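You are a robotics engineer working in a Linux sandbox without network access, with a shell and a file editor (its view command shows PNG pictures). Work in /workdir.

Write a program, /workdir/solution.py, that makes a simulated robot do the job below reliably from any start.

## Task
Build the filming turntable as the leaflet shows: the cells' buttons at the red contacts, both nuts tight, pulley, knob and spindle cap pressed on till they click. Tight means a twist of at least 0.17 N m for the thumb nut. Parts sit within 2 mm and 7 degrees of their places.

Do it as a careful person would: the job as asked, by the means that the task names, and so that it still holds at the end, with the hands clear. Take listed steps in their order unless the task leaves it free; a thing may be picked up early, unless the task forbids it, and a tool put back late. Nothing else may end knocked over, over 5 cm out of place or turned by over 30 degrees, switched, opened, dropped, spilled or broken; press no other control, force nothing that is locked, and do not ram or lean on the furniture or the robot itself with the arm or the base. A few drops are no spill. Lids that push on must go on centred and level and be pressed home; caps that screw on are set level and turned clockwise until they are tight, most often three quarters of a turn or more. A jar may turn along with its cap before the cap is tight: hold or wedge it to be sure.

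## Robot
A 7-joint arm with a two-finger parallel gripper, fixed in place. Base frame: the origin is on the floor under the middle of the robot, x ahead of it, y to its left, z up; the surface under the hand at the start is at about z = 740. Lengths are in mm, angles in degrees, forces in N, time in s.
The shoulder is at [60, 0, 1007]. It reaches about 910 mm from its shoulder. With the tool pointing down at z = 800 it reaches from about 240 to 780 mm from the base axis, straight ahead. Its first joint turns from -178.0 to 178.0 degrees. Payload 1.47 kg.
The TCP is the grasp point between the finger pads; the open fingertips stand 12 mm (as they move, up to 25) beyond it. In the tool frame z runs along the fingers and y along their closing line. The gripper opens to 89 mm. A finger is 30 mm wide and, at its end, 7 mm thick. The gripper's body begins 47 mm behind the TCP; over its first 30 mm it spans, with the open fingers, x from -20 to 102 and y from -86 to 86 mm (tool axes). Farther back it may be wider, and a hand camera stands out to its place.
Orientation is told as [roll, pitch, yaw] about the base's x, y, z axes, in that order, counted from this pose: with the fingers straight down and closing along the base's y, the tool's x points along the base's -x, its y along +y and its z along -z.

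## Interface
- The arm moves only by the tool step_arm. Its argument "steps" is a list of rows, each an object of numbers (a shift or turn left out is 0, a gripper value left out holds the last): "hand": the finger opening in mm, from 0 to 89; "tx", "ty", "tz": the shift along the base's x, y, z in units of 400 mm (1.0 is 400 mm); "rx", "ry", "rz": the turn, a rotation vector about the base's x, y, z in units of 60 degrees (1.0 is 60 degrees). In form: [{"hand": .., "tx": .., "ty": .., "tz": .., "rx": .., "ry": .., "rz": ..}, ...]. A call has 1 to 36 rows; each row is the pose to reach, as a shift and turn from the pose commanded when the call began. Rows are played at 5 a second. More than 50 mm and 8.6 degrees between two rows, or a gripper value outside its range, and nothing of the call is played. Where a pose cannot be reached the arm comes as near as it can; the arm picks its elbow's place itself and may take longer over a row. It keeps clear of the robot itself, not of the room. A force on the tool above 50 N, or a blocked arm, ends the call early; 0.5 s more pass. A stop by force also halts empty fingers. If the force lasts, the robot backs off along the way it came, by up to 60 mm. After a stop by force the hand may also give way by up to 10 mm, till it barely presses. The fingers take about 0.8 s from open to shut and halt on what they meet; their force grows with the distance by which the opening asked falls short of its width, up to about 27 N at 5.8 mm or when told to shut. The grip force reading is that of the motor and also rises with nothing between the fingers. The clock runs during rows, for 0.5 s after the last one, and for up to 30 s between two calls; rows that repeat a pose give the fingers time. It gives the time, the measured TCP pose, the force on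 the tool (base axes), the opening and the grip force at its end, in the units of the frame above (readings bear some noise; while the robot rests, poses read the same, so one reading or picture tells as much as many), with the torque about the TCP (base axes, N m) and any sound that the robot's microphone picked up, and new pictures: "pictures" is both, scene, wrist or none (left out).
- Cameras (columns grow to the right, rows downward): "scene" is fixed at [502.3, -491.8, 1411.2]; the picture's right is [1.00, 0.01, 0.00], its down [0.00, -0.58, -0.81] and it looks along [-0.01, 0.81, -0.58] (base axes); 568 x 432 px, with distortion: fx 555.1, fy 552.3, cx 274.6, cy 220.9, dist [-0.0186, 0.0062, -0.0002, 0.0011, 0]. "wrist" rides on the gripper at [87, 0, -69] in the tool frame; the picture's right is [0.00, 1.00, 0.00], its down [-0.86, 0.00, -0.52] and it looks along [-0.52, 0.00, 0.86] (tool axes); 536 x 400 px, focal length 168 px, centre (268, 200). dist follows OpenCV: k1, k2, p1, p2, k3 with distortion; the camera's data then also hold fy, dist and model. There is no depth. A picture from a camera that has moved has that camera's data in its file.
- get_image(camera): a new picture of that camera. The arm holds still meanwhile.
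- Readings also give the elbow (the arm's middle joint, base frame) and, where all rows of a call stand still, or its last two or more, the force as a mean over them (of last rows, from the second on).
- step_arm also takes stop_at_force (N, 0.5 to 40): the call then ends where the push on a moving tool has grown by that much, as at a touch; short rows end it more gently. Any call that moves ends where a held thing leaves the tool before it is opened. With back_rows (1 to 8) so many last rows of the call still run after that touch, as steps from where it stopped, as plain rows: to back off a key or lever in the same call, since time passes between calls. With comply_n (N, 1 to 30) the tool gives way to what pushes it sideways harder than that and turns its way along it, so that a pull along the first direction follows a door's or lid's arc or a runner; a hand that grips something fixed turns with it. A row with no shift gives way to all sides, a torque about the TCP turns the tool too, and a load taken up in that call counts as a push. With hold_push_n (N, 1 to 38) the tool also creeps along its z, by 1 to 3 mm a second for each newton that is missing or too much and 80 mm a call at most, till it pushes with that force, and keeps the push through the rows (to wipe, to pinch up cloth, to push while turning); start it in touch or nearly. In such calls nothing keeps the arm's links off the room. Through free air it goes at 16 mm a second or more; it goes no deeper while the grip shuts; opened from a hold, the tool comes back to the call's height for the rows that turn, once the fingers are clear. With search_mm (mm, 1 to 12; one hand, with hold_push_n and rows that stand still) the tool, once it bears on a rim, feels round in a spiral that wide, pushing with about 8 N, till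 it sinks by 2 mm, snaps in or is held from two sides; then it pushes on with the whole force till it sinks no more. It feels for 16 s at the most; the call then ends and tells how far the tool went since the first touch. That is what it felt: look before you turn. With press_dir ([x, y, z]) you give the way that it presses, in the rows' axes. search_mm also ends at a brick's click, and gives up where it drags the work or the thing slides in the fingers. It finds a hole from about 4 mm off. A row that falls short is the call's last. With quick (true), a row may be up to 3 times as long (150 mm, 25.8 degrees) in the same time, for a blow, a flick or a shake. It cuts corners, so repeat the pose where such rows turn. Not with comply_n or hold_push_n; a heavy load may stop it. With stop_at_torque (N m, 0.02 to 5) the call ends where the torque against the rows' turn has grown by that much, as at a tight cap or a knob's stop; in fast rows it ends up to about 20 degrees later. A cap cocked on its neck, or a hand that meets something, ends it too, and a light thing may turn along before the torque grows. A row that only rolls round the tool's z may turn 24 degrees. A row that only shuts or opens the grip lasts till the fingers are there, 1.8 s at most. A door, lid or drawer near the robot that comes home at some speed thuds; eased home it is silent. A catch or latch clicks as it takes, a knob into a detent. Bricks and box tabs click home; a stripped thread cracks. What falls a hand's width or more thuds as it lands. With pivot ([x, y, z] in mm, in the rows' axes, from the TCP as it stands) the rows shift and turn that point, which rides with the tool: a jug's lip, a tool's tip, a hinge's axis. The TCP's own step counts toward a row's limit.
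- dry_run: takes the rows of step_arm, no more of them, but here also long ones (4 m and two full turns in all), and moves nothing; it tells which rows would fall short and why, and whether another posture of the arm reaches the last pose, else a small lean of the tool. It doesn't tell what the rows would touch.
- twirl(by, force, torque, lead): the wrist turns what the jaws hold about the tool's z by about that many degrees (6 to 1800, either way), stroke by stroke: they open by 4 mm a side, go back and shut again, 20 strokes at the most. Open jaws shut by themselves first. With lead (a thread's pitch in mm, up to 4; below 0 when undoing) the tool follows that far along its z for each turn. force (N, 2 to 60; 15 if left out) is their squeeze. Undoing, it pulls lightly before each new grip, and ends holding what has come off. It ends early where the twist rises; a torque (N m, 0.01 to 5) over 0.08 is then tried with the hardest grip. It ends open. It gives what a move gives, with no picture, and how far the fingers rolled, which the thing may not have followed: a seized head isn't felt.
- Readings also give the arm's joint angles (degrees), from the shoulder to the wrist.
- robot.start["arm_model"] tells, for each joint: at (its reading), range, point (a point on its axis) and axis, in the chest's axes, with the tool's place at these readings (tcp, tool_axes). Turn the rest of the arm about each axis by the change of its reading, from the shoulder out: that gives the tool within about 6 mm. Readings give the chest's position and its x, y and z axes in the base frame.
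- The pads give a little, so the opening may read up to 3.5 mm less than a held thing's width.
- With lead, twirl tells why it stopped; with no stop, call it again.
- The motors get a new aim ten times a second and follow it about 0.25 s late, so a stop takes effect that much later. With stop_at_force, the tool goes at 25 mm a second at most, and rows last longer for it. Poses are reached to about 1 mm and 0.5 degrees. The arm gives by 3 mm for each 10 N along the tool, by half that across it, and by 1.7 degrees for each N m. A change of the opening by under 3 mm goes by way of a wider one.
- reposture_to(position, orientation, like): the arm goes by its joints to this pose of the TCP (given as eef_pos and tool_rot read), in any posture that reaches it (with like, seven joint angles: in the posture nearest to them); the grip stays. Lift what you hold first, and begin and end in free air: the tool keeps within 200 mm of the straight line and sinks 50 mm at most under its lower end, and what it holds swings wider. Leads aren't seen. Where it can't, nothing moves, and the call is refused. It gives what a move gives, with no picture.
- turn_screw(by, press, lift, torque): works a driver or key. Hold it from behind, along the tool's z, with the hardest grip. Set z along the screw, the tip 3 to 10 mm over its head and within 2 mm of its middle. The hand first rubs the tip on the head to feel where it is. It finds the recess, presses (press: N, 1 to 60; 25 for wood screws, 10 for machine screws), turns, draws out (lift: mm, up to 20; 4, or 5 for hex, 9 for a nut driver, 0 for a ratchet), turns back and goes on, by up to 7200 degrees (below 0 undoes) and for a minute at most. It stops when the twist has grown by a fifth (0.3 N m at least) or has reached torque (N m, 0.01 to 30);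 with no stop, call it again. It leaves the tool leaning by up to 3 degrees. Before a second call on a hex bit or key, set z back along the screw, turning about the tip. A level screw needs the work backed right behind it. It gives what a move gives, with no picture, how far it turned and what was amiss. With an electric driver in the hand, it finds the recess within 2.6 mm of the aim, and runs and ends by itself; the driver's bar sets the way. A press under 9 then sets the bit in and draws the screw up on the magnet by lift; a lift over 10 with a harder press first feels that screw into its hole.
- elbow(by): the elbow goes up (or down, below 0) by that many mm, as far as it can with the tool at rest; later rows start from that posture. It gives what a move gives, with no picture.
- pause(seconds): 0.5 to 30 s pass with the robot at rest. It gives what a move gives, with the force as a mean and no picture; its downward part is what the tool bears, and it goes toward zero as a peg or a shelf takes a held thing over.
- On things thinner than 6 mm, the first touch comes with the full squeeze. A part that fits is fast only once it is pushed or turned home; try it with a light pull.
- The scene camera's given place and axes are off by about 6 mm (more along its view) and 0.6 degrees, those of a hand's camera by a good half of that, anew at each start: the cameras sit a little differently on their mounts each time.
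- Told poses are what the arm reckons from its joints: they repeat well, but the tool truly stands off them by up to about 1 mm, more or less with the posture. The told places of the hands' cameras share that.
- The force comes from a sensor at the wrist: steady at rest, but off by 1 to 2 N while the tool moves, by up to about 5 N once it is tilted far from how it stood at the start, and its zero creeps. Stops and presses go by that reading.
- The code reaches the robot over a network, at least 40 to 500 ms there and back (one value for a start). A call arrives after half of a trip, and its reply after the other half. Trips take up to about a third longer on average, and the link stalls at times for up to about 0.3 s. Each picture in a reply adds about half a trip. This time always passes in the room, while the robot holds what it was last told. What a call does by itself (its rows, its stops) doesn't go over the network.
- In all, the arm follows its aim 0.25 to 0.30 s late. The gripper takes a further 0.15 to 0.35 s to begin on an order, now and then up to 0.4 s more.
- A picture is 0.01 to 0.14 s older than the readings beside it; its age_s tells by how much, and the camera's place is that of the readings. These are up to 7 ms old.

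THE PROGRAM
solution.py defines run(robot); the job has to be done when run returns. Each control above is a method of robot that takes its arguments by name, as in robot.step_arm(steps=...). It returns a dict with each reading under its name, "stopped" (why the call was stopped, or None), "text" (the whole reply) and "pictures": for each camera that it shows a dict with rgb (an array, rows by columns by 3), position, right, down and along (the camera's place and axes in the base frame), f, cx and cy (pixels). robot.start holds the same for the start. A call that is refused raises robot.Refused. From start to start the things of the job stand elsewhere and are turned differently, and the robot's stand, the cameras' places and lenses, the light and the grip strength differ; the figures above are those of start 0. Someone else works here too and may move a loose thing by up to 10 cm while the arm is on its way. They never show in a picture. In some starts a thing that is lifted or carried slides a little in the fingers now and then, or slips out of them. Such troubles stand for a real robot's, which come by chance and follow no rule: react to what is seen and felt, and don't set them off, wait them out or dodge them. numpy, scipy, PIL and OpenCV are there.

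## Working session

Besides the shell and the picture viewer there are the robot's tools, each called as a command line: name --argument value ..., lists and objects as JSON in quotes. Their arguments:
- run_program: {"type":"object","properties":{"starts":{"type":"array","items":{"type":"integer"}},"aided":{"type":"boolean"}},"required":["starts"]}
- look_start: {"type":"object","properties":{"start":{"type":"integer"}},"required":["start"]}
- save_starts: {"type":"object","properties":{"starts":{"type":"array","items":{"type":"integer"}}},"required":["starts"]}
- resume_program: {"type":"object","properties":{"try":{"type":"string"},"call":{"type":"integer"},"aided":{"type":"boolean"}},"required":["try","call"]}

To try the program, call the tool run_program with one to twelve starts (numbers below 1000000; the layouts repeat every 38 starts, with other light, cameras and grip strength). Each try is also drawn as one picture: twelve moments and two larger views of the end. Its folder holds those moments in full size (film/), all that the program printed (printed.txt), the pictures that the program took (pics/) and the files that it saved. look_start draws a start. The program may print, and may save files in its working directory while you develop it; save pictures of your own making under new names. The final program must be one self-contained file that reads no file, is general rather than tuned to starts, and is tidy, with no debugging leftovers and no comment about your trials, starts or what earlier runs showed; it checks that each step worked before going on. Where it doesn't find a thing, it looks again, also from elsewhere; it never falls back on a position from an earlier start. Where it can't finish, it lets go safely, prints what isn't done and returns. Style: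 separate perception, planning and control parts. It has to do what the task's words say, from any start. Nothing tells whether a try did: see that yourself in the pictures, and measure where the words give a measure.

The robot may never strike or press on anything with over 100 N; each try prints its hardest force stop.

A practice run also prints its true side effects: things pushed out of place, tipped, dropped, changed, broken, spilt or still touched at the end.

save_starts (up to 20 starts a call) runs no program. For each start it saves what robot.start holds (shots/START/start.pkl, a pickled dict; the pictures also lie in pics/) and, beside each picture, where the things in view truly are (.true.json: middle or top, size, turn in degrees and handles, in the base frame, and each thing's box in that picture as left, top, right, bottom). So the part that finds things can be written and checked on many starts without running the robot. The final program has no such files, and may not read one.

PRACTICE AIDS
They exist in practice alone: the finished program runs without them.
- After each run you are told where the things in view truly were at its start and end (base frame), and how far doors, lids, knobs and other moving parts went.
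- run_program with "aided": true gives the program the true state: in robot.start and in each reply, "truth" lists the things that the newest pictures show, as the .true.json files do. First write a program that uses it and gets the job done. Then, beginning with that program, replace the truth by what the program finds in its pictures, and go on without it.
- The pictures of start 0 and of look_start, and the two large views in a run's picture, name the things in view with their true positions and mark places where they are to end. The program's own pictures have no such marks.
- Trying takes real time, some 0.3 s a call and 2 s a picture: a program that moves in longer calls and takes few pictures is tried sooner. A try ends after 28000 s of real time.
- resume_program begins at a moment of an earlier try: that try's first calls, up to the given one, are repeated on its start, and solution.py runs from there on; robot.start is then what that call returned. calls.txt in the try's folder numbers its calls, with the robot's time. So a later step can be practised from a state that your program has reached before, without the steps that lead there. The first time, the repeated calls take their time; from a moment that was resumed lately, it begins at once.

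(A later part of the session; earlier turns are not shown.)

```bash
cd /workdir && cat src/d_see.py
```

```text
# ======================================================================================================================
# Perception
# ======================================================================================================================

DAZZLING = 5.25                      # brass that is brighter than this loses its colour
ASLANT, FALLEN = 3.5, 35.0           # tilts beyond which a thing has to be set down level, or stood up, before it is fitted
FAINT = 0.012                        # an edge this steep (per pixel) counts half


@dataclass(eq=False)
class Thing:
    """One thing of a kind, where it was last seen."""
    kind: Kind
    pose: np.ndarray
    score: float = 0.0

    @property
    def position(self):
        return self.pose[:3, 3]

    def solids(self):
        return [solid.placed(self.pose) for solid in self.kind.solids]


def sample(image, pixels):
    """The image's values at these pixels, and nothing outside it."""
    flat = np.asarray(pixels, np.float32).reshape(-1, 2)
    padded = np.concatenate([flat, np.zeros((1024 - len(flat) % 1024, 2), np.float32)]).reshape(-1, 1024, 2)
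    values = cv2.remap(image, padded, None, cv2.INTER_LINEAR).reshape((-1,) + image.shape[2:])
    return values[:len(flat)].reshape(pixels.shape[:-1] + image.shape[2:])


def grain(tones):
    """Each pixel's edge direction as a doubled angle (cos, sin), with a length that nears 1 at any clear edge."""
    gx, gy = (cv2.Sobel(tones, cv2.CV_32F, *order, scale=1 / 8)[..., :3] for order in ((1, 0), (0, 1)))
    xx, yy, xy = (gx * gx).sum(-1), (gy * gy).sum(-1), (gx * gy).sum(-1)
    return np.stack([xx - yy, 2 * xy], -1) / (xx + yy + FAINT ** 2)[..., None]


def glints(brightness, chroma):
    """How much brighter each pixel's middle is than all round it, on grey or on wood, at the best of a few sizes."""
    soft, best = cv2.GaussianBlur(brightness, (0, 0), 0.7), 0.0
    for radius in (4, 5.5, 8, 11):
        reach = int(radius * 1.3) + 1
        off = np.hypot(*np.mgrid[-reach:reach + 1, -reach:reach + 1])
        middle, rim = np.uint8(off <= radius / 2), np.uint8(np.abs(off - 1.15 * radius) <= 0.6)
        best = np.maximum(best, cv2.dilate(soft, middle) - cv2.dilate(soft, rim))
    around, wood = cv2.GaussianBlur(chroma, (0, 0), 3), direction(WOOD[0])[:2]
    return best * np.exp(-(norm(around - np.maximum(around @ wood, 0)[..., None] * wood) / 0.15) ** 2)


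def doubled(normals):
    return np.stack([normals[..., 0] ** 2 - normals[..., 1] ** 2, 2 * normals[..., 0] * normals[..., 1]], -1)


def likeness(tones, colour):
    """From 0 to 1: how well tones (brightness, two chroma axes and glint) show a colour."""
    hue, tolerance, saturation = colour
    strength = np.clip(norm(tones[..., 1:3]) / saturation, 0, 1)
    if hue is None:
        return (1 - strength ** 2) * (np.clip(tones[..., 3] / 0.3, 0, 1) if colour is GLINT else 1)
    match = strength * np.exp(-(wrap(heading(tones[..., 1:3]) - hue) / (1.5 * tolerance)) ** 4).astype(np.float32)
    return np.maximum(match, np.clip((tones[..., 0] - DAZZLING) * 6, 0, 0.8)) if colour is BRASS else match


class View:
    """A picture of the hand camera. `mount` is the correction of the camera's told place that all views share."""

    def __init__(self, picture, tool, width, mount):
        self.told = frame(np.column_stack([picture[axis] for axis in ('right', 'down', 'along')]), picture['position'])
        self.tool, self.width, self.mount = tool, width, mount
        self.focal, self.centre = picture['f'], np.array([picture['cx'], picture['cy']])
        self.tones = self.balanced(np.asarray(picture['rgb'], np.float32))
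        self.free = self.past_hand()
        self.grain = grain(self.tones) * self.free[..., None]

    @property
    def pose(self):
        return self.told @ self.mount

    @staticmethod
    def balanced(rgb):
        """Log brightness and chroma, with the cast taken out that the grey hand and table show."""
        red, green, blue = np.log(cv2.GaussianBlur(rgb, (0, 0), 0.6) + 20).transpose(2, 0, 1)
        chroma = np.stack([red - (green + blue) / 2, (green - blue) * 0.866], -1)
        cast = np.median(chroma[-25:, 200:-200].reshape(-1, 2), 0)
        cast = np.median(chroma[norm(chroma - cast) < 0.08], 0)
        brightness = (red + green + blue) / 3
        return np.dstack([brightness, chroma - cast, glints(brightness, chroma - cast)]).astype(np.float32)

    def past_hand(self):
        """1 where the picture shows the room, 0 on the hand and along the border."""
        free = np.zeros(self.tones.shape[:2], np.uint8)
        free[2:-78, 2:-2] = 1
        for box in finger_boxes(self.width):
            corners = self.project(apply(self.tool, list(itertools.product(*box.T))))
            cv2.fillConvexPoly(free, cv2.convexHull(np.round(corners).astype(np.int32)), 0)
        return cv2.erode(free, np.ones((5, 5), np.uint8)).astype(np.float32)

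    def project(self, points, pose=None):
        local = apply(inverse(self.pose if pose is None else pose), points)
        return local[..., :2] * (self.focal / np.maximum(local[..., 2:], 5.0)) + self.centre

    def shows(self, points):
        return sample(self.free, self.project(points)) > 0.99

    def outline(self, kind, pose, others=()):
        """The kind's edges that this view shows at that pose: their points in its frame and normals in the picture."""
        eye = self.pose[:3, 3]
        points, tangents = kind.outline(apply(inverse(pose), eye))
        placed = apply(pose, points)
        run = self.project(apply(pose, points + tangents)) - self.project(placed)
        shown = self.shows(placed) & ~hidden(others, eye, placed) & (norm(run) > 0.3 * self.focal / norm(placed - eye))
        return points[shown], unit(run[shown]) @ [[0, 1], [-1, 0]]

    def match(self, kind, pose, window, others=()):
        """Finds the steepest edge within a window of pixels across each edge of the drawing."""
        points, normals = self.outline(kind, pose, others)
        pixels = self.project(apply(pose, points))
        offsets = np.arange(-window - 0.5, window + 0.51, 0.25)
        profile = sample(self.tones, pixels[:, None] + normals[:, None] * offsets[:, None])
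        steep = norm(profile[:, 4:, :3] - profile[:, :-4, :3])
        offsets = offsets[2:-2]
        peaks = (steep[:, 1:-1] >= steep[:, :-2]) & (steep[:, 1:-1] > steep[:, 2:])
        worth = peaks * np.sqrt(steep[:, 1:-1]) * np.exp(-0.7 * (offsets[1:-1] / window) ** 2)
        best, each = worth.argmax(1) + 1, np.arange(len(points))
        before, top, after = (steep[each, best + k] for k in (-1, 0, 1))
        offset = offsets[best] + 0.125 * (before - after) / np.minimum(before - 2 * top + after, -1e-6)
        found = peaks.any(1) & (top > 2 * FAINT)
        weight = np.sqrt(top / (top + 8 * FAINT))
        return points[found], (pixels + normals * offset[:, None])[found], (normals * weight[:, None])[found]


def nudge(pose, values):
    """Shifts a pose and turns it about its own origin; takes one set of six values or many."""
    values = np.asarray(values, float)
    poses = np.tile(pose, values.shape[:-1] + (1, 1))
    poses[..., :3, :3] = Rotation.from_rotvec(values[..., 3:], degrees=True).as_matrix() @ pose[:3, :3]
    poses[..., :3, 3] += values[..., :3]
    return poses


def rate(kind, poses, views, others=()):
    """How well the pictures bear out each of some neighbouring poses: (edges, paint), both 1 at best."""
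    edges, paint = np.zeros((2, len(poses))), np.zeros((len(kind.paint), 2, len(poses)))
    turned, placed = poses[:, :3, :3].transpose(0, 2, 1), poses[:, None, :3, 3]
    for view in views:
        points, normals = view.outline(kind, poses[0], others)
        step = 1 + len(points) // 200
        weight = 1e4 / norm(poses[0, :3, 3] - view.pose[:3, 3]) ** 2
        found = sample(view.grain, view.project(points[::step] @ turned + placed))
        edges[0] += weight * step * (found * doubled(normals[::step])).sum((1, 2))
        edges[1] += weight * len(points)
        for total, (colour, spots) in zip(paint, kind.paint):
            first = apply(poses[0], spots)
            spots = spots[view.shows(first) & ~hidden(others, view.pose[:3, 3], first)]
            total[0] += weight * likeness(sample(view.tones, view.project(spots @ turned + placed)), colour).sum(1)
            total[1] += weight * len(spots)
    return edges[0] / (edges[1] + 1), (paint[:, 0] / (paint[:, 1] + 0.1)).mean(0)


def merit(edges, paint):
    return edges * (0.3 + 0.7 * paint) + 0.3 * (paint - 1)


def assess(kind, pose, views, others=()):
    return Thing(kind, pose, merit(*rate(kind, pose[None], views, others))[0])


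def search(kind, pose, views, spread, others=(), rounds=5, count=300):
    """Closes in on the best pose within about that spread (three shifts and three turns) by sampling."""
    chance, spread = np.random.default_rng(0), np.array(spread, float)
    for _ in range(rounds):
        values = chance.uniform(-1, 1, (count, 6)) * spread
        values[0] = 0
        best = values[np.argsort(-merit(*rate(kind, nudge(pose, values), views, others)))[:6]]
        pose, spread = nudge(pose, best[0]), np.clip(2 * np.abs(best - best[0]).mean(0), 0.4 * spread, 0.8 * spread)
    return pose


def misfit(view, camera, pose, match):
    points, pixels, normals = match
    return ((view.project(apply(pose, points), camera) - pixels) * normals).sum(1)


def fit(kind, pose, views, spread, others=(), windows=(2.5, 1.5, 1.2)):
    """Lays the drawing's edges on the pictures' to a fraction of a pixel, moving it only where spread allows."""
    free = np.array(spread) > 0
    axes = np.diag(np.array(spread, float))[free]
    for window in windows:
        matches = [view.match(kind, pose, window, others) for view in views]

        def errors(x):
            trial = nudge(pose, x @ axes)
            return np.concatenate([misfit(view, view.pose, trial, match) for view, match in zip(views, matches)]
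                                  + [0.3 * x])

        pose = nudge(pose, least_squares(errors, np.zeros(len(axes)), loss='cauchy', f_scale=window / 4).x @ axes)
    return pose


def calibrate(start, views):
    """Finds the camera's true mount and the base's pose together, from views at several places and turns of the wrist.

    The base's height has to be right in the pose to start from."""
    mount, pose = views[0].mount, start
    seen = [fit(BASE, search(BASE, pose, [view], (12, 12, 12, 0, 0, 3), rounds=8), [view], (3, 3, 3, 0, 0, 1))
            for view in views]
    trust = np.array([3.0, 3.0, 7.0, 0.5, 0.5, 0.5])
    axes = np.eye(6)[[0, 1, 5]]
    x = np.zeros(9)
    for window in (2.0, 2.0, 1.5, 1.2):
        matches = [view.match(BASE, at, window) for view, at in zip(views, seen)]

        def errors(x):
            trial, camera = nudge(start, x[6:] @ axes), nudge(np.eye(4), x[:6])
            return np.concatenate([misfit(view, view.told @ camera, trial, match)
                                   for view, match in zip(views, matches)] + [np.tile(0.3 * x[:6] / trust, 10)])

        x = least_squares(errors, least_squares(errors, x, loss='soft_l1').x, loss='cauchy', f_scale=window / 4).x
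        mount[:], pose = nudge(np.eye(4), x[:6]), nudge(start, x[6:] @ axes)
        seen = [pose] * len(views)
    return assess(BASE, pose, views)


class Chart:
    """The views, seen from straight above on level planes and averaged, for finding things anywhere on the table."""

    def __init__(self, views, table, middle, half):
        self.views, self.table, self.corner, self.half = views, table, middle[:2] - half, half
        self.layers = {}

    def flatten(self, height, cell):
        """The spectrum of the edge directions on a plane at this height over the table, and the mean tones there."""
        size = cv2.getOptimalDFTSize(int(2 * self.half / cell))
        sums, weights = np.zeros((size, size, 6), np.float32), np.full((size, size, 1), 0.15, np.float32)
        for view in self.views:
            eye = view.pose[:3, 3]
            low, high = (np.clip(((eye[:2] - self.corner) / cell).astype(int) + by, 0, size) for by in (-240, 240))
            if (high > low).all():
                points = np.stack(np.meshgrid(*map(np.arange, low, high), 0), -1)[:, :, 0] * cell
                points += np.append(self.corner, self.table + height)
                pixels = view.project(points).astype(np.float32)
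                weight = (sample(view.free, pixels) * (250 / norm(points - eye)).astype(np.float32) ** 3)[..., None]
                flat, window = sample(view.tones, pixels), np.s_[low[1]:high[1], low[0]:high[0]]
                sums[window] += np.dstack([grain(flat), flat]) * weight
                weights[window] += weight
        return cv2.dft(sums[..., :2] / weights), (sums[..., 2:] / weights).astype(np.float16)

    def layer(self, *key):
        self.layers[key] = self.layers.pop(key, None) or self.flatten(*key)
        if len(self.layers) > 6:
            del self.layers[next(iter(self.layers))]
        return self.layers[key]

    def correlate(self, height, cell, points, normals):
        """The spectrum of how well a level plane bears out some edges, for each shift of them."""
        spectrum = self.layer(height, cell)[0]
        template = np.zeros_like(spectrum)
        np.add.at(template, tuple(np.round(points[:, 1::-1] / cell).astype(int).T), doubled(normals))
        return cv2.mulSpectrums(spectrum, cv2.dft(template), 0, conjB=True)

    def places(self, kind, count, extra_rests=()):
        """The likeliest poses of a kind, lying level."""
        cell = 3.0 if kind.radius > 40 else 1.5
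        points, tangents = kind.outline(Z * 1e5)
        levels = np.round(points[:, 2] / 2) * 2
        common = [level for level in np.unique(levels) if np.mean(levels == level) > 0.08 and level < 60]
        colour, spots = kind.paint[0]
        best, yaws, rests = -np.inf, 0, 0
        for rest in kind.rests + extra_rests:
            paint = likeness(self.layer(rest + round(spots[0, 2] / 2) * 2, cell)[1].astype(np.float32), colour)
            paint = cv2.GaussianBlur(paint, (0, 0), (0.5 + norm(spots[:, :2]).mean() / 1.5) / cell)
            for yaw in np.arange(0, kind.symmetry or 1, np.degrees(2 * cell / kind.radius), np.float32):
                rim, normals = apply(turn(Z * yaw), points), apply(turn(Z * (yaw + 90)), tangents)
                total = sum(self.correlate(rest + level, cell, rim[levels == level], normals[levels == level])
                            for level in common)
                score = merit(cv2.idft(total, flags=cv2.DFT_SCALE)[..., 0] / int(np.isin(levels, common).sum()), paint)
                best, yaws, rests = (np.where(score > best, *pair) for pair in ((score, best), (yaw, yaws), (rest, rests)))
        peaks = np.argwhere(best == ndimage.maximum_filter(best, int(min(kind.radius, 25) * 1.5 / cell)))
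        peaks = map(tuple, peaks[np.argsort(-best[tuple(peaks.T)])[:count]])
        return [upright(*self.corner + cell * np.array(at[::-1]), self.table + rests[at], yaws[at]) for at in peaks]


def solids_of(things, near=None, within=np.inf):
    return [solid for thing in things if near is None or apart(thing.pose, near) < within + thing.kind.radius
            for solid in thing.solids()]


def overlap(thing, others):
    """The share of a thing that lies inside other things."""
    middle = Z * thing.kind.height / 2
    points = apply(thing.pose, np.concatenate([middle + share * (thing.kind.edges[::7, 0] - middle) for share in (0.3, 0.7)]))
    inside = np.zeros(len(points), bool)
    for solid in solids_of(others, thing.pose, thing.kind.radius):
        if len(solid.planes):
            inside |= (points @ solid.planes[:, :3].T < solid.planes[:, 3]).all(1)
    return inside.mean()


def nearest(views, pose, count=4):
    showing = [view for view in views if view.shows(apply(pose, dots(6, 8))).mean() > 0.5]
    return sorted(showing, key=lambda view: norm(view.pose[:3, 3] - pose[:3, 3]))[:count]


def floor_under(pose, things):
    """The height over the table of the base's plate or the tray's board, if one of them is under this pose."""
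    for thing in things:
        if thing.kind in (BASE, TRAY):
            slab = thing.kind.solids[0].edges[:, 0]
            if (np.abs(apply(inverse(thing.pose), pose[:3, 3])[:2]) < slab.max(0)[:2]).all():
                return slab[:, 2].max()
    return 0.0


def laid(kind, attitudes, place):
    """Poses of a kind, so turned, with its middle above a place and its lowest point level with it."""
    offsets = attitudes[..., :3, 2] * kind.height / 2
    offsets[..., 2] = (attitudes[..., 2, :3] @ kind.edges[:, 0].T).min(-1)
    return moved(attitudes, place - offsets - attitudes[..., :3, 3])


def tumbles(kind):
    """The ways in which a kind may lie on a level floor after a fall."""
    rolls = range(0, kind.symmetry or 1, 30)
    ways = [turn(Y * tilt) @ turn(Z * roll) for tilt in (0, 180) for roll in rolls]
    ways += [turn(Z * yaw) @ turn(Y * 90) @ turn(Z * roll) for yaw in range(0, 360, 30) for roll in rolls[::3]]
    return ways if kind in TUMBLING else []


def right_way_up(kind, pose, guess, views, others):
    """The pose of a plain cylinder or its reverse, whichever has the bore where one is seen."""
    likely = unit(guess[:3, 2] + 1.2 * Z)
    ways = [pose, pose @ shift(z=kind.height) @ turn(X * 180)]
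    log('  bore', [rate(BORES[kind], way[None], views, others)[0][0].round(2) for way in ways], tilt_of(pose))  #DEV
    return max(ways, key=lambda way: rate(BORES[kind], way[None], views, others)[0][0] + 0.18 * way[:3, 2] @ likely)


def locate(kind, guess, views, things, table, doubt=4.0, upset=False):
    """The best pose of a kind near a guess: at rest on what is under it, or else higher up.

    The board may also lie aslant, and so may a thing that is upset; a squat one even on its side or its head."""
    others = solids_of(things, guess, kind.radius + 40)
    yaw = min(10.0, np.degrees(2 * doubt / kind.radius)) if kind.symmetry else 0.0
    lean = 6.0 * (kind is BOARD or upset and kind not in (CELL, BALL))
    count = int(np.clip(6 * doubt ** 2, 100, 600))
    floor = floor_under(guess, things)
    rest = min((floor, max(floor, kind.rests[0])), key=lambda height: abs(table + height - guess[2, 3]))
    place = np.append(apply(guess, Z * kind.height / 2)[:2], table + rest)

    def best(poses, spread):
        pose = max(poses, key=lambda each: assess(kind, each, views, others).score)
        return assess(kind, fit(kind, pose, views, spread, others), views, others)

    poses = [search(kind, upright(*place, yaw_of(guess)), views, (doubt, doubt, 0, 0, 0, yaw), others, 4, count)]
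    thing = best(poses, (2, 2, 0, 0, 0, yaw / 2))
    poses = [search(kind, laid(kind, way, place), views, (8, 8, 0, 0, 0, 15), others, 5, 200) for way in tumbles(kind) * upset]
    if poses:
        thing = max(thing, best(poses, (2, 2, 0, 0, 0, 5)), key=lambda each: each.score + 0.03 * (each is thing))
    poses = [search(kind, guess, views, (doubt, doubt, 4, 0, 0, yaw), others, 4, count)]
    if lean:
        starts = [poses[0] @ turn(Z * angle) for angle in range(0, kind.symmetry or 1, 45)] + [thing.pose] * upset
        poses += [search(kind, moved(start, Z * 4), views, (8, 8, 8, 25, 25, 25), others, 7) for start in starts]
    free = best(poses, (2, 2, 2, lean, lean, yaw / 2))
    if tilt_of(free.pose) < (ASLANT if kind.radius > 20 else 12):
        free.pose = upright(*free.position, yaw_of(free.pose))
    aloft = tilt_of(free.pose) > 0.1 or free.position[2] > table + floor - 2 and abs(free.position[2] - table - rest) > 3.5
    if aloft and free.score > thing.score + (0.08 if kind in TUMBLING and upset else 0.04):
        thing = free
    if upset and kind in BORES:
        thing.pose = right_way_up(kind, thing.pose, guess, views, others)
    thing.score *= min(1.0, 0.3 + 0.35 * len(views))
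    return thing


def discover(chart, kind, count, things, refuted=(), upset=False, lenience=1.0, extra_rests=()):
    """Up to count things of a kind that the chart shows and that are neither known nor refuted."""
    leaflets = [inverse(thing.pose) for thing in things if thing.kind is LEAFLET]
    tried = []
    for pose in chart.places(kind, count + 25, extra_rests):
        views = nearest(chart.views, pose)
        printed = any(abs(x) < 215 and y > 0 for x, y, _ in (apply(leaflet, pose[:3, 3]) for leaflet in leaflets))
        false = any(thing.kind is kind and apart(thing.pose, pose) < 8 for thing in refuted)
        if views and not (printed or false) and len(tried) < count + 3 and overlap(Thing(kind, pose), things) < 0.5:
            tried.append(locate(kind, pose, views, things, chart.table, upset=upset))
    found = []
    for thing in sorted(tried, key=lambda each: -each.score):
        if len(found) < count and thing.score > kind.least * lenience and overlap(thing, things + found) < 0.25:
            found.append(thing)
    return found


def slide_between(kind, held, before, after):
    """How a held thing has slid down and swung between two views, as a motion in the tool frame."""
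    pose = fit(kind, before.tool @ held, [before], (1, 1, 1, 0, 0, 0))
    points, pixels, normals = before.match(kind, pose, 1.5)
    offsets = pixels - before.project(apply(pose, points))
    points, normals = apply(inverse(before.tool) @ pose, points), doubled(normals)
    pivot, down = shift(held[0, 3], 0, fingertip(after.width) - 4), -after.tool[2, :3]
    swings = range(-30, 31, 2) if kind in (CELL, COVER, BOARD) else [0]
    slides, swings = (each.ravel() for each in np.meshgrid(np.append(0, np.arange(0.75, 12, 0.25)), swings))
    motions = np.array([moved(pivot @ turn(Y * swing) @ inverse(pivot), down * slide) for slide, swing in zip(slides, swings)])
    found = sample(after.grain, np.array([after.project(apply(after.tool @ motion, points)) for motion in motions]) + offsets)
    scores = (found * normals).sum((1, 2)) / (norm(normals).sum() + 1e-6)
    best = np.argmax(scores - (0.08 + 0.008 * slides) * (slides != 0) - (0.1 + 0.003 * np.abs(swings)) * (swings != 0))
    log('  slide', slides[best], swings[best], round(scores[best], 2), 'still', scores[(slides == 0) & (swings == 0)], 'best', slides[scores.argmax()], swings[scores.argmax()], round(scores.max(), 2))  #DEV
    return motions[best] if scores[best] > 0.3 else np.eye(4)


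def discover_leaflet(chart, base):
    """The leaflet, which leans back somewhere behind the base, or None."""
    tried = []
    for pose in chart.places(LEAFLET, 60):
        outward = direction(azimuth(base.position))
        pose = pose if pose[:3, 1] @ outward > 0 else pose @ turn(Z * 180)
        x, y, _ = apply(inverse(pose), base.position)
        if abs(x) < 300 and -300 < y < -72 and pose[:3, 1] @ outward > 0.7 and len(tried) < 4:
            pose = search(LEAFLET, pose, chart.views, (50, 3, 0, 0, 0, 1), rounds=6)
            tried.append(assess(LEAFLET, fit(LEAFLET, pose, chart.views, (3, 3, 0, 0, 0, 1)), chart.views))
    return max(tried, key=lambda each: each.score, default=None)
```

```bash
cd /workdir && cat src/e_reach.py src/f_plan.py
```

```text
# ======================================================================================================================
# Planning: reach
# ======================================================================================================================

SHOULDER = np.array([60.0, 0.0, 1007.0])
ARM_SPAN = 644.5                     # shoulder to wrist, a little short of the stretched arm
WRIST_BACK, WRIST_ASIDE = 247.0, 76.0
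NEAREST = 255.0                      # the robot's own body keeps the tool this far from its axis
TWIST_LIMIT = 155.0                  # of the last joint, counted from the camera facing away from the shoulder
FINGERS_DOWN = turn(Y * 180)


def azimuth(position):
    return heading(position - SHOULDER)


def stance(pose):
    """A tool pose as numbers that can be blended: distance, azimuth, height, outward and sideways lean, twist."""
    position, along = pose[:3, 3], pose[:3, 2]
    bearing = azimuth(position)
    axis = unit(np.cross(-Z, along)) * np.degrees(np.arccos(np.clip(-along[2], -1, 1)))
    twist = wrap(yaw_of(turn(-axis) @ pose) - bearing)
    return np.array([norm((position - SHOULDER)[:2]), bearing, position[2],
                     -axis @ direction(bearing + 90), axis @ direction(bearing), twist])


def pose_of(distance, bearing, height, outward=0.0, sideways=0.0, twist=0.0):
    lean = turn(sideways * direction(bearing) - outward * direction(bearing + 90))
    position = SHOULDER * [1, 1, 0] + distance * direction(bearing) + Z * height
    return moved(lean @ turn(Z * (bearing + twist + 180)) @ FINGERS_DOWN, position)


def wrist_of(poses):
    """Where the wrist's joint stands at these tool poses, and the way from it to the tool's axis."""
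    along = poses[..., :3, 2]
    flange = poses[..., :3, 3] - WRIST_BACK * along
    aside = unit(flange - SHOULDER - ((flange - SHOULDER) * along).sum(-1, keepdims=True) * along)
    return flange - WRIST_ASIDE * aside, aside


def reachable(poses):
    """Which of these tool poses the arm reaches, short of its full stretch, its body and its last joint's ends."""
    wrist, aside = wrist_of(poses)
    twist = np.degrees(np.arccos(np.clip((aside * poses[..., :3, 0]).sum(-1), -1, 1)))
    inner = np.min([norm((poses @ point)[..., :2]) for point in ((0, 0, 0, 1), (107, 0, -70, 1), (0, 0, -250, 1))], 0)
    return (norm(wrist - SHOULDER) < ARM_SPAN) & (twist < TWIST_LIMIT) & (inner > NEAREST)


def blend(start, end, step=30.0, angle=7.5):
    """Poses from one to another that swing round the shoulder and keep the last joint off its ends."""
    first, last = stance(start), stance(end)
    change = last - first
    change[1] = wrap(change[1])
    length = norm(np.array([change[0], np.radians(change[1]) * max(first[0], last[0]), change[2]]))
    turning = norm(change[3:5]) + abs(change[1] + change[5]) + np.radians(abs(change[1])) * norm(last[3:5])
    count = int(max(1, np.ceil(length / step), np.ceil(turning / angle)))
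    return [pose_of(*(first + change * k / count)) for k in range(1, count)] + [end]


def line(start, end, step=30.0, angle=7.5):
    """Poses along the straight line from one to another."""
    way, swing = end[:3, 3] - start[:3, 3], turn_between(start, end)
    count = int(max(1, np.ceil(norm(way) / step), np.ceil(norm(swing) / angle)))
    return [frame((turn(swing * k / count) @ start)[:3, :3], start[:3, 3] + way * k / count)
            for k in range(1, count + 1)]


# ======================================================================================================================
# Planning: clearance, grips, viewpoints and paths
# ======================================================================================================================

class Relief:
    """The heights of all things round a place. What is above them can be reached straight from above."""

    def __init__(self, things, floor, middle, half=260.0, cell=1.0):
        self.corner, self.cell = middle[:2] - half, cell
        size = int(2 * half / cell) + 1
        self.heights = np.full((size, size), floor, np.float32)
        for solid in solids_of(things):
            low = np.clip(self.index(solid.edges[:, 0].min(0)) - 1, 0, size)
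            high = np.clip(self.index(solid.edges[:, 0].max(0)) + 2, 0, size)
            if len(solid.planes) and (high > low).all():
                cells = np.stack(np.meshgrid(*map(np.arange, low, high), 0, indexing='ij'), -1)[:, :, 0]
                bottom, top = solid.pierce(cells * cell + np.append(self.corner, 0), Z)
                part = self.heights[low[0]:high[0], low[1]:high[1]]
                part[:] = np.where(bottom < top, np.maximum(part, top), part)
        self.widened = {}

    def index(self, points):
        return np.rint((points[..., :2] - self.corner) / self.cell).astype(int)

    def gap(self, poses, points, margin):
        """For each pose, the least height of its points over anything within the margin of them."""
        if margin not in self.widened:
            steps = np.arange(-int(margin / self.cell), int(margin / self.cell) + 1) * self.cell
            self.widened[margin] = cv2.dilate(self.heights, np.uint8(np.hypot(*np.meshgrid(steps, steps)) <= margin))
        gaps = [np.zeros(0)]
        for first in range(0, len(poses), 400):
            some = poses[first:first + 400]
            placed = points @ some[:, :3, :3].transpose(0, 2, 1) + some[:, None, :3, 3]
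            cells = np.clip(self.index(placed), 0, len(self.heights) - 1)
            gaps.append((placed[..., 2] - self.widened[margin][cells[..., 0], cells[..., 1]]).min(1))
        return np.concatenate(gaps)


def twists(poses):
    """How far the camera is turned from facing away from the shoulder."""
    return np.abs(wrap(heading(poses[..., :3, 0]) - azimuth(poses[..., :3, 3])))


def raised(poses, by):
    return shift(z=by) @ poses


@dataclass
class Grip:
    """A tool pose in a thing's frame, the width held and a cost that grows as the hold gets worse."""
    tool: np.ndarray
    width: float
    cost: float
    rank: int


@functools.cache
def grips(kind):
    """All the ways to hold a kind in which the pads cover enough of it and the fingers touch nothing else of it."""
    own = Relief([Thing(kind, np.eye(4))], -100.0, np.zeros(3), 110.0, 0.5)
    found = []
    for rank, hold in enumerate(HOLDS[kind]):
        band, tip = np.linspace(hold.low, hold.high, 21)[:, None] * Z, fingertip(hold.width)
        length = hold.high - hold.low
        depths = np.append(np.linspace(hold.least + 0.8, length + 2, 5), length + 4.5)
        tried = []
        for along, yaw, pitch, roll, slide, depth in itertools.product(
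                hold.along, hold.yaws, hold.pitches, hold.rolls, hold.slide, depths):
            sunk = depth + hold.width / 2 * np.sin(np.radians(abs(roll)))
            tool = (shift(z=hold.high) @ turn(Z * yaw) @ turn(X * roll) @ turn(Y * pitch) @ FINGERS_DOWN
                    @ shift(-slide, 0, sunk - tip))
            sides = [apply(inverse(tool), band + direction(yaw + 90.0) * side * hold.width / 2) for side in (-1, 1)]
            covered = min(np.mean((np.abs(side[:, 0]) < 13.5) & (side[:, 2] < tip - 0.5)) for side in sides)
            if covered * length >= hold.least:
                cost = (3 * (1 - covered) + 0.15 * max(0, 12 - depth) + abs(pitch) / 8 + abs(roll) / 3 + abs(slide) / 10
                        + 3 * rank)
                tried.append(Grip(shift(along) @ tool, hold.width, cost + abs(along) / 10, rank))
        clear = own.gap(np.array([grip.tool for grip in tried]), finger_points(hold.width + 4.5), 0.5) > 0.9
        found += [grip for grip, fine in zip(tried, clear) if fine]
    return found


@functools.cache
def own_turns(kind, any_yaw=False):
    """The turns that bring a kind onto itself; or all that keep it level."""
    yaws = range(0, 360, 15 if any_yaw else kind.symmetry or 15)
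    axis, angles = {CELL: (X, range(-24, 25, 8 if any_yaw else 2)), BALL: (Y, range(-48, 49, 8))}.get(kind, (X, [0]))
    middle = shift(z=kind.height / 2)
    return np.array([middle @ turn(Z * yaw) @ turn(axis * angle) @ inverse(middle) for angle in angles for yaw in yaws])


@functools.cache
def hand_points(width, spare):
    return np.concatenate([finger_points(width), finger_points(width + spare)]), body_points(width + spare)


def hand_costs(tools, widths, relief, spare):
    """What it costs to have the fingers at these poses, shut and open by the spare width; inf where they can't be."""
    costs = np.where(reachable(tools) & reachable(raised(tools, 25.0)), lean_of(tools) / 12 + twists(tools) / 200, np.inf)
    for width in np.unique(widths):
        fingers, body = hand_points(width, spare)
        for points, margin, above, penalty in ((fingers, 1.0, 0.9, np.inf), (body, 8.0, 4.0, np.inf),
                                               (fingers, 2.3, 0.9, 2.5), (fingers, 4.5, 0.9, 1.0), (fingers, 1.0, 1.9, 0.8)):
            some = np.flatnonzero(np.isfinite(costs) & (widths == width))
            costs[some[relief.gap(tools[some], points, margin) < above]] += penalty
    return costs


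def best_tools(pose, turns, options, relief, spare, sweep=0):
    """For each grip, the cheapest tool pose that holds a thing so at this pose or a turn of it, and its cost.

    With a sweep, the hand must be able to go on clockwise through that many of the turns."""
    tools = pose @ turns[None] @ np.array([grip.tool for grip in options])[:, None]
    widths = np.repeat([grip.width for grip in options], len(turns))
    costs = hand_costs(tools.reshape(-1, 4, 4), widths, relief, spare).reshape(len(options), -1)
    costs = np.max([np.roll(costs, k, 1) for k in range(sweep + 1)], 0)
    return tools[np.arange(len(options)), costs.argmin(1)], costs.min(1)


PICK_SPARE, RELEASE_SPARE = 8.0, 4.5
LEAST_STROKE = 75                    # the shortest stroke in which a nut is screwed on


@dataclass
class Transfer:
    """The tool's pose in a thing's frame, the width held and how the thing is turned in its goal's frame."""
    tool: np.ndarray
    width: float
    turn: np.ndarray
    cost: float


def plan_transfer(thing, goal, others, table, exact=True):
    """The best grip that suits both where a thing lies and its goal, or None.

    An exact transfer ends at a seat; any other leaves the thing level, turned any way."""
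    kind = thing.kind
    if kind in TUMBLING and tilt_of(thing.pose) > FALLEN:
        return None if exact else plan_righting(thing, goal, others, table)
    here, there = Relief(others, table, thing.position), Relief(others, table, goal[:3, 3])
    options = sorted((grip for grip in grips(kind) if not (exact and kind in (BOARD, CELL) and grip.rank)),
                     key=lambda grip: grip.cost)
    sweep = LEAST_STROKE // 15 if exact and kind is NUT else 0
    best, put_turns = None, own_turns(kind, not exact)
    for first in range(0, len(options), 40):
        some = options[first:first + 40]
        if best and best.cost < some[0].cost + 1:
            break
        takes, costs = best_tools(thing.pose, own_turns(kind), some, here, PICK_SPARE)
        for grip, take, cost in zip(some, takes, costs + [grip.cost for grip in some]):
            if cost < (best.cost if best else np.inf):
                (put,), (more,) = best_tools(goal, put_turns, [grip], there, RELEASE_SPARE, sweep)
                if cost + more < (best.cost if best else np.inf):
                    tool = inverse(thing.pose) @ take
                    best = Transfer(tool, grip.width, inverse(goal) @ put @ inverse(tool), cost + more)
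    return best


def leaning_costs(tools, width, relief, spare):
    """The hand's costs where it may lean so far that the wrist's housing comes near the things."""
    costs = hand_costs(tools, np.full(len(tools), width), relief, spare)
    housings = moved(np.tile(np.eye(4), (len(tools), 1, 1)), wrist_of(tools)[0])
    return np.where(relief.gap(housings, patch(110, 110, -60), 20.0) > 5, costs, np.inf)


def plan_righting(thing, spot, others, table):
    """A transfer that turns a fallen thing about the fingers' closing line, or None.

    It ends at a spot, so nearly upright that it stands when it is let go, or else ready for a next such turn."""
    kind, top = thing.kind, thing.pose[:3, 2]
    hold = HOLDS[kind][0]
    middle = apply(thing.pose, Z * (hold.low + hold.high) / 2)
    bearings = heading(top) + np.arange(0, 360, 180 if top[2] > -0.95 else 30)
    ways = np.array(list(itertools.product(bearings, range(-56, 57, 8), (0, -5, 5, -9, 9, -12, 12), (0.5, 2.5, 4.5, 7))))
    takes = np.array([upright(*middle, bearing) @ turn(Y * pitch) @ FINGERS_DOWN @ shift(slide, 0, depth - fingertip(hold.width))
                      for bearing, pitch, slide, depth in ways])
    costs = leaning_costs(takes, hold.width, Relief(others, table, middle, 340.0), PICK_SPARE)
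    costs += np.abs(ways[:, 2]) / 6 + 8 / (ways[:, 3] + 0.5)
    tools, costs = inverse(thing.pose) @ takes[np.isfinite(costs)], costs[np.isfinite(costs)]
    there, plans = Relief(others, table, spot[:3, 3], 340.0), []
    for lean, fall in itertools.product(range(-32, 57, 8), (0, 3, 7) if len(tools) else ()):
        goals = laid(kind, pose_of(0.0, azimuth(spot[:3, 3]), 0.0, lean) @ inverse(tools), spot[:3, 3] + Z * fall)
        tilts = tilt_of(goals)
        outcomes = np.select([tilts < 30, np.abs(tilts - 90) < 20, tilts > 165], [tilts / 4, 20 + np.abs(tilts - 90) / 2, 50], np.inf)
        some = np.flatnonzero(np.isfinite(outcomes))
        totals = costs[some] + outcomes[some] + fall / 1.5 + leaning_costs(goals[some] @ tools[some], hold.width, there, RELEASE_SPARE)
        plans += [Transfer(tools[k], hold.width, inverse(spot) @ goals[k], total) for k, total in zip(some, totals) if total < np.inf]
    return min(plans, key=lambda plan: plan.cost, default=None)


def plan_put(load, width, spots, things, table):
    """The pose of a held thing at the first of some spots where the hand can set it down, or None."""
    for spot in spots:
        tools, costs = best_tools(raised(spot, 6), own_turns(load.kind, True), [Grip(inverse(load.pose), width, 0, 0)],
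                                  Relief(things, table, spot[:3, 3]), RELEASE_SPARE)
        if np.isfinite(costs[0]):
            return raised(tools[0] @ load.pose, -6)
    return None


def screwed(tool, axis, angle):
    """The tool's pose after a clockwise turn about the plumb line through a point."""
    return shift(*axis) @ turn(Z * -angle) @ shift(*-axis) @ tool


def plan_stroke(tool, axis, width, things, table):
    """The angles, from where the hand now holds a nut, between which it has room to turn it."""
    angles = np.arange(-165, 166, 15)
    tools = np.array([screwed(tool, axis, angle) for angle in angles])
    free = np.isfinite(hand_costs(tools, np.full(len(tools), width), Relief(things, table, axis), RELEASE_SPARE))
    free &= np.abs(stance(tool)[5] - angles) < TWIST_LIMIT - 10
    runs = ndimage.label(free | ((angles >= 0) & (angles <= LEAST_STROKE)))[0]
    angles = angles[runs == runs[len(angles) // 2]]
    return max(angles[0], angles[-1] - 165), angles[-1]


HOOK_WIDTH = 78.0


def plan_hook(cover, others, table):
    """A tool pose with the open fingers' corners behind the cover's far edge and the way to draw it in, or None."""
    away = cover.pose[:3, 1] * np.sign(cover.pose[:3, 1] @ direction(azimuth(cover.position)))
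    tools = []
    for lean, gap in itertools.product(range(8, 57, 4), (4, 6)):
        corner = cover.position + away * (27 + gap + 6 * np.tan(np.radians(lean))) - Z * 2
        tools.append(shift(*corner) @ turn(Z * heading(away)) @ turn(Y * (180 - lean)) @ turn(Z * 180)
                     @ shift(15, 0, -fingertip(HOOK_WIDTH)))
    tools = np.array(tools)
    costs = hand_costs(tools, np.full(len(tools), HOOK_WIDTH), Relief(others + [cover], table, cover.position), 0.0)
    return (tools[costs.argmin()], -away) if np.isfinite(costs.min()) else None


def free_spots(kind, things, ground, table, near):
    """Poses on the bare table and in easy reach where a kind can wait, the best first."""
    relief = Relief(things, table, ground.mean(0), 600.0, 3.0)
    room = ndimage.distance_transform_edt(relief.heights < table + 1) * relief.cell - kind.radius
    hull = cv2.convexHull(ground[:, :2].astype(np.float32))
    spots = []
    for distance, bearing in itertools.product(range(330, 640, 15), np.arange(-50, 50, 2.0) + azimuth(ground.mean(0))):
        point = pose_of(distance, bearing, table)[:3, 3]
        if cv2.pointPolygonTest(hull, tuple(point[:2]), True) > kind.radius / 2 + 10:
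            spare = room[tuple(np.clip(relief.index(point), 0, len(room) - 1))]
            if spare > 8:
                spots.append((norm(point - near) / 30 - min(spare, 40), shift(*point)))
    return [pose for _, pose in sorted(spots, key=lambda spot: spot[0])]


def within_reach(pose):
    """The pose, drawn toward the shoulder or pushed away from it as far as need be."""
    inward = -direction(azimuth(pose[:3, 3]))
    tries = (moved(pose, inward * by * way) for by in range(0, 150, 3) for way in (1, -1))
    return next((each for each in tries if reachable(each)), pose)


def safe_height(poses, things, table, width, load):
    """The height of the TCP at which hand and load clear all things, small unknown ones too, at all these poses."""
    poses = np.array(poses)
    relief = Relief(things, table + 20, poses[:, :3, 3].mean(0), apart(poses[0], poses[-1]) / 2 + 450, 3.0)
    points = np.concatenate([finger_points(width)[::3], body_points(width), load])
    return (poses[:, 2, 3] + 11 - relief.gap(poses, points, 10.0)).max()


def route(start, end, things, table, width, load):
    """Poses from start to end: straight up, across above all things and straight down, with a rest at each corner."""
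    height = max(safe_height([start] + blend(start, end, 8.0, 4.0), things, table, width, load), min(start[2, 3], end[2, 3]))
    first, last = (within_reach(raised(pose, max(0.0, height - pose[2, 3]))) for pose in (start, end))
    up = line(start, first, 20.0) + [first] if first[2, 3] > start[2, 3] + 1 else []
    down = [last] * 2 + line(last, end, 15.0) if last[2, 3] > end[2, 3] + 1 else [end]
    return up + [within_reach(pose) for pose in blend(first, last, 24.0 if len(load) else 42.0)] + down


def viewpoint(target, things, table, camera, start, height, aside):
    """A free tool pose, not far from the start, from which the camera looks down on the target."""
    relief = Relief(things, table + 22, target, 400.0, 3.0)
    bearing = azimuth(target)
    poses, costs = [], []
    for lean, twist, up, back in itertools.product((0, 12, 24, 36), range(-120, 121, 30), (0, 25, 55, 90), (0, 35, 70, 110)):
        tool = pose_of(0.0, bearing, 0.0, lean, 0.0, twist)
        eye = target - direction(bearing) * back + direction(bearing + 90) * aside + Z * (height + up)
        tool = moved(tool, eye - (tool @ camera)[:3, 3])
        x, y, z = apply(inverse(tool @ camera), target)
        if abs(x) < 0.9 * z and -0.7 * z < y < 0.05 * z:
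            poses.append(tool)
            costs.append(up / 25 + back / 25 + lean / 30 + abs(twist - stance(start)[5]) / 150)
    poses = np.array(poses)
    fine = reachable(poses) & (relief.gap(poses, np.concatenate([finger_points(OPEN), body_points(OPEN)]), 9.0) > 8)
    if not fine.any():
        raise Trouble('there is no room to look at a place')
    return poses[np.argmin(np.where(fine, costs, np.inf))]
```

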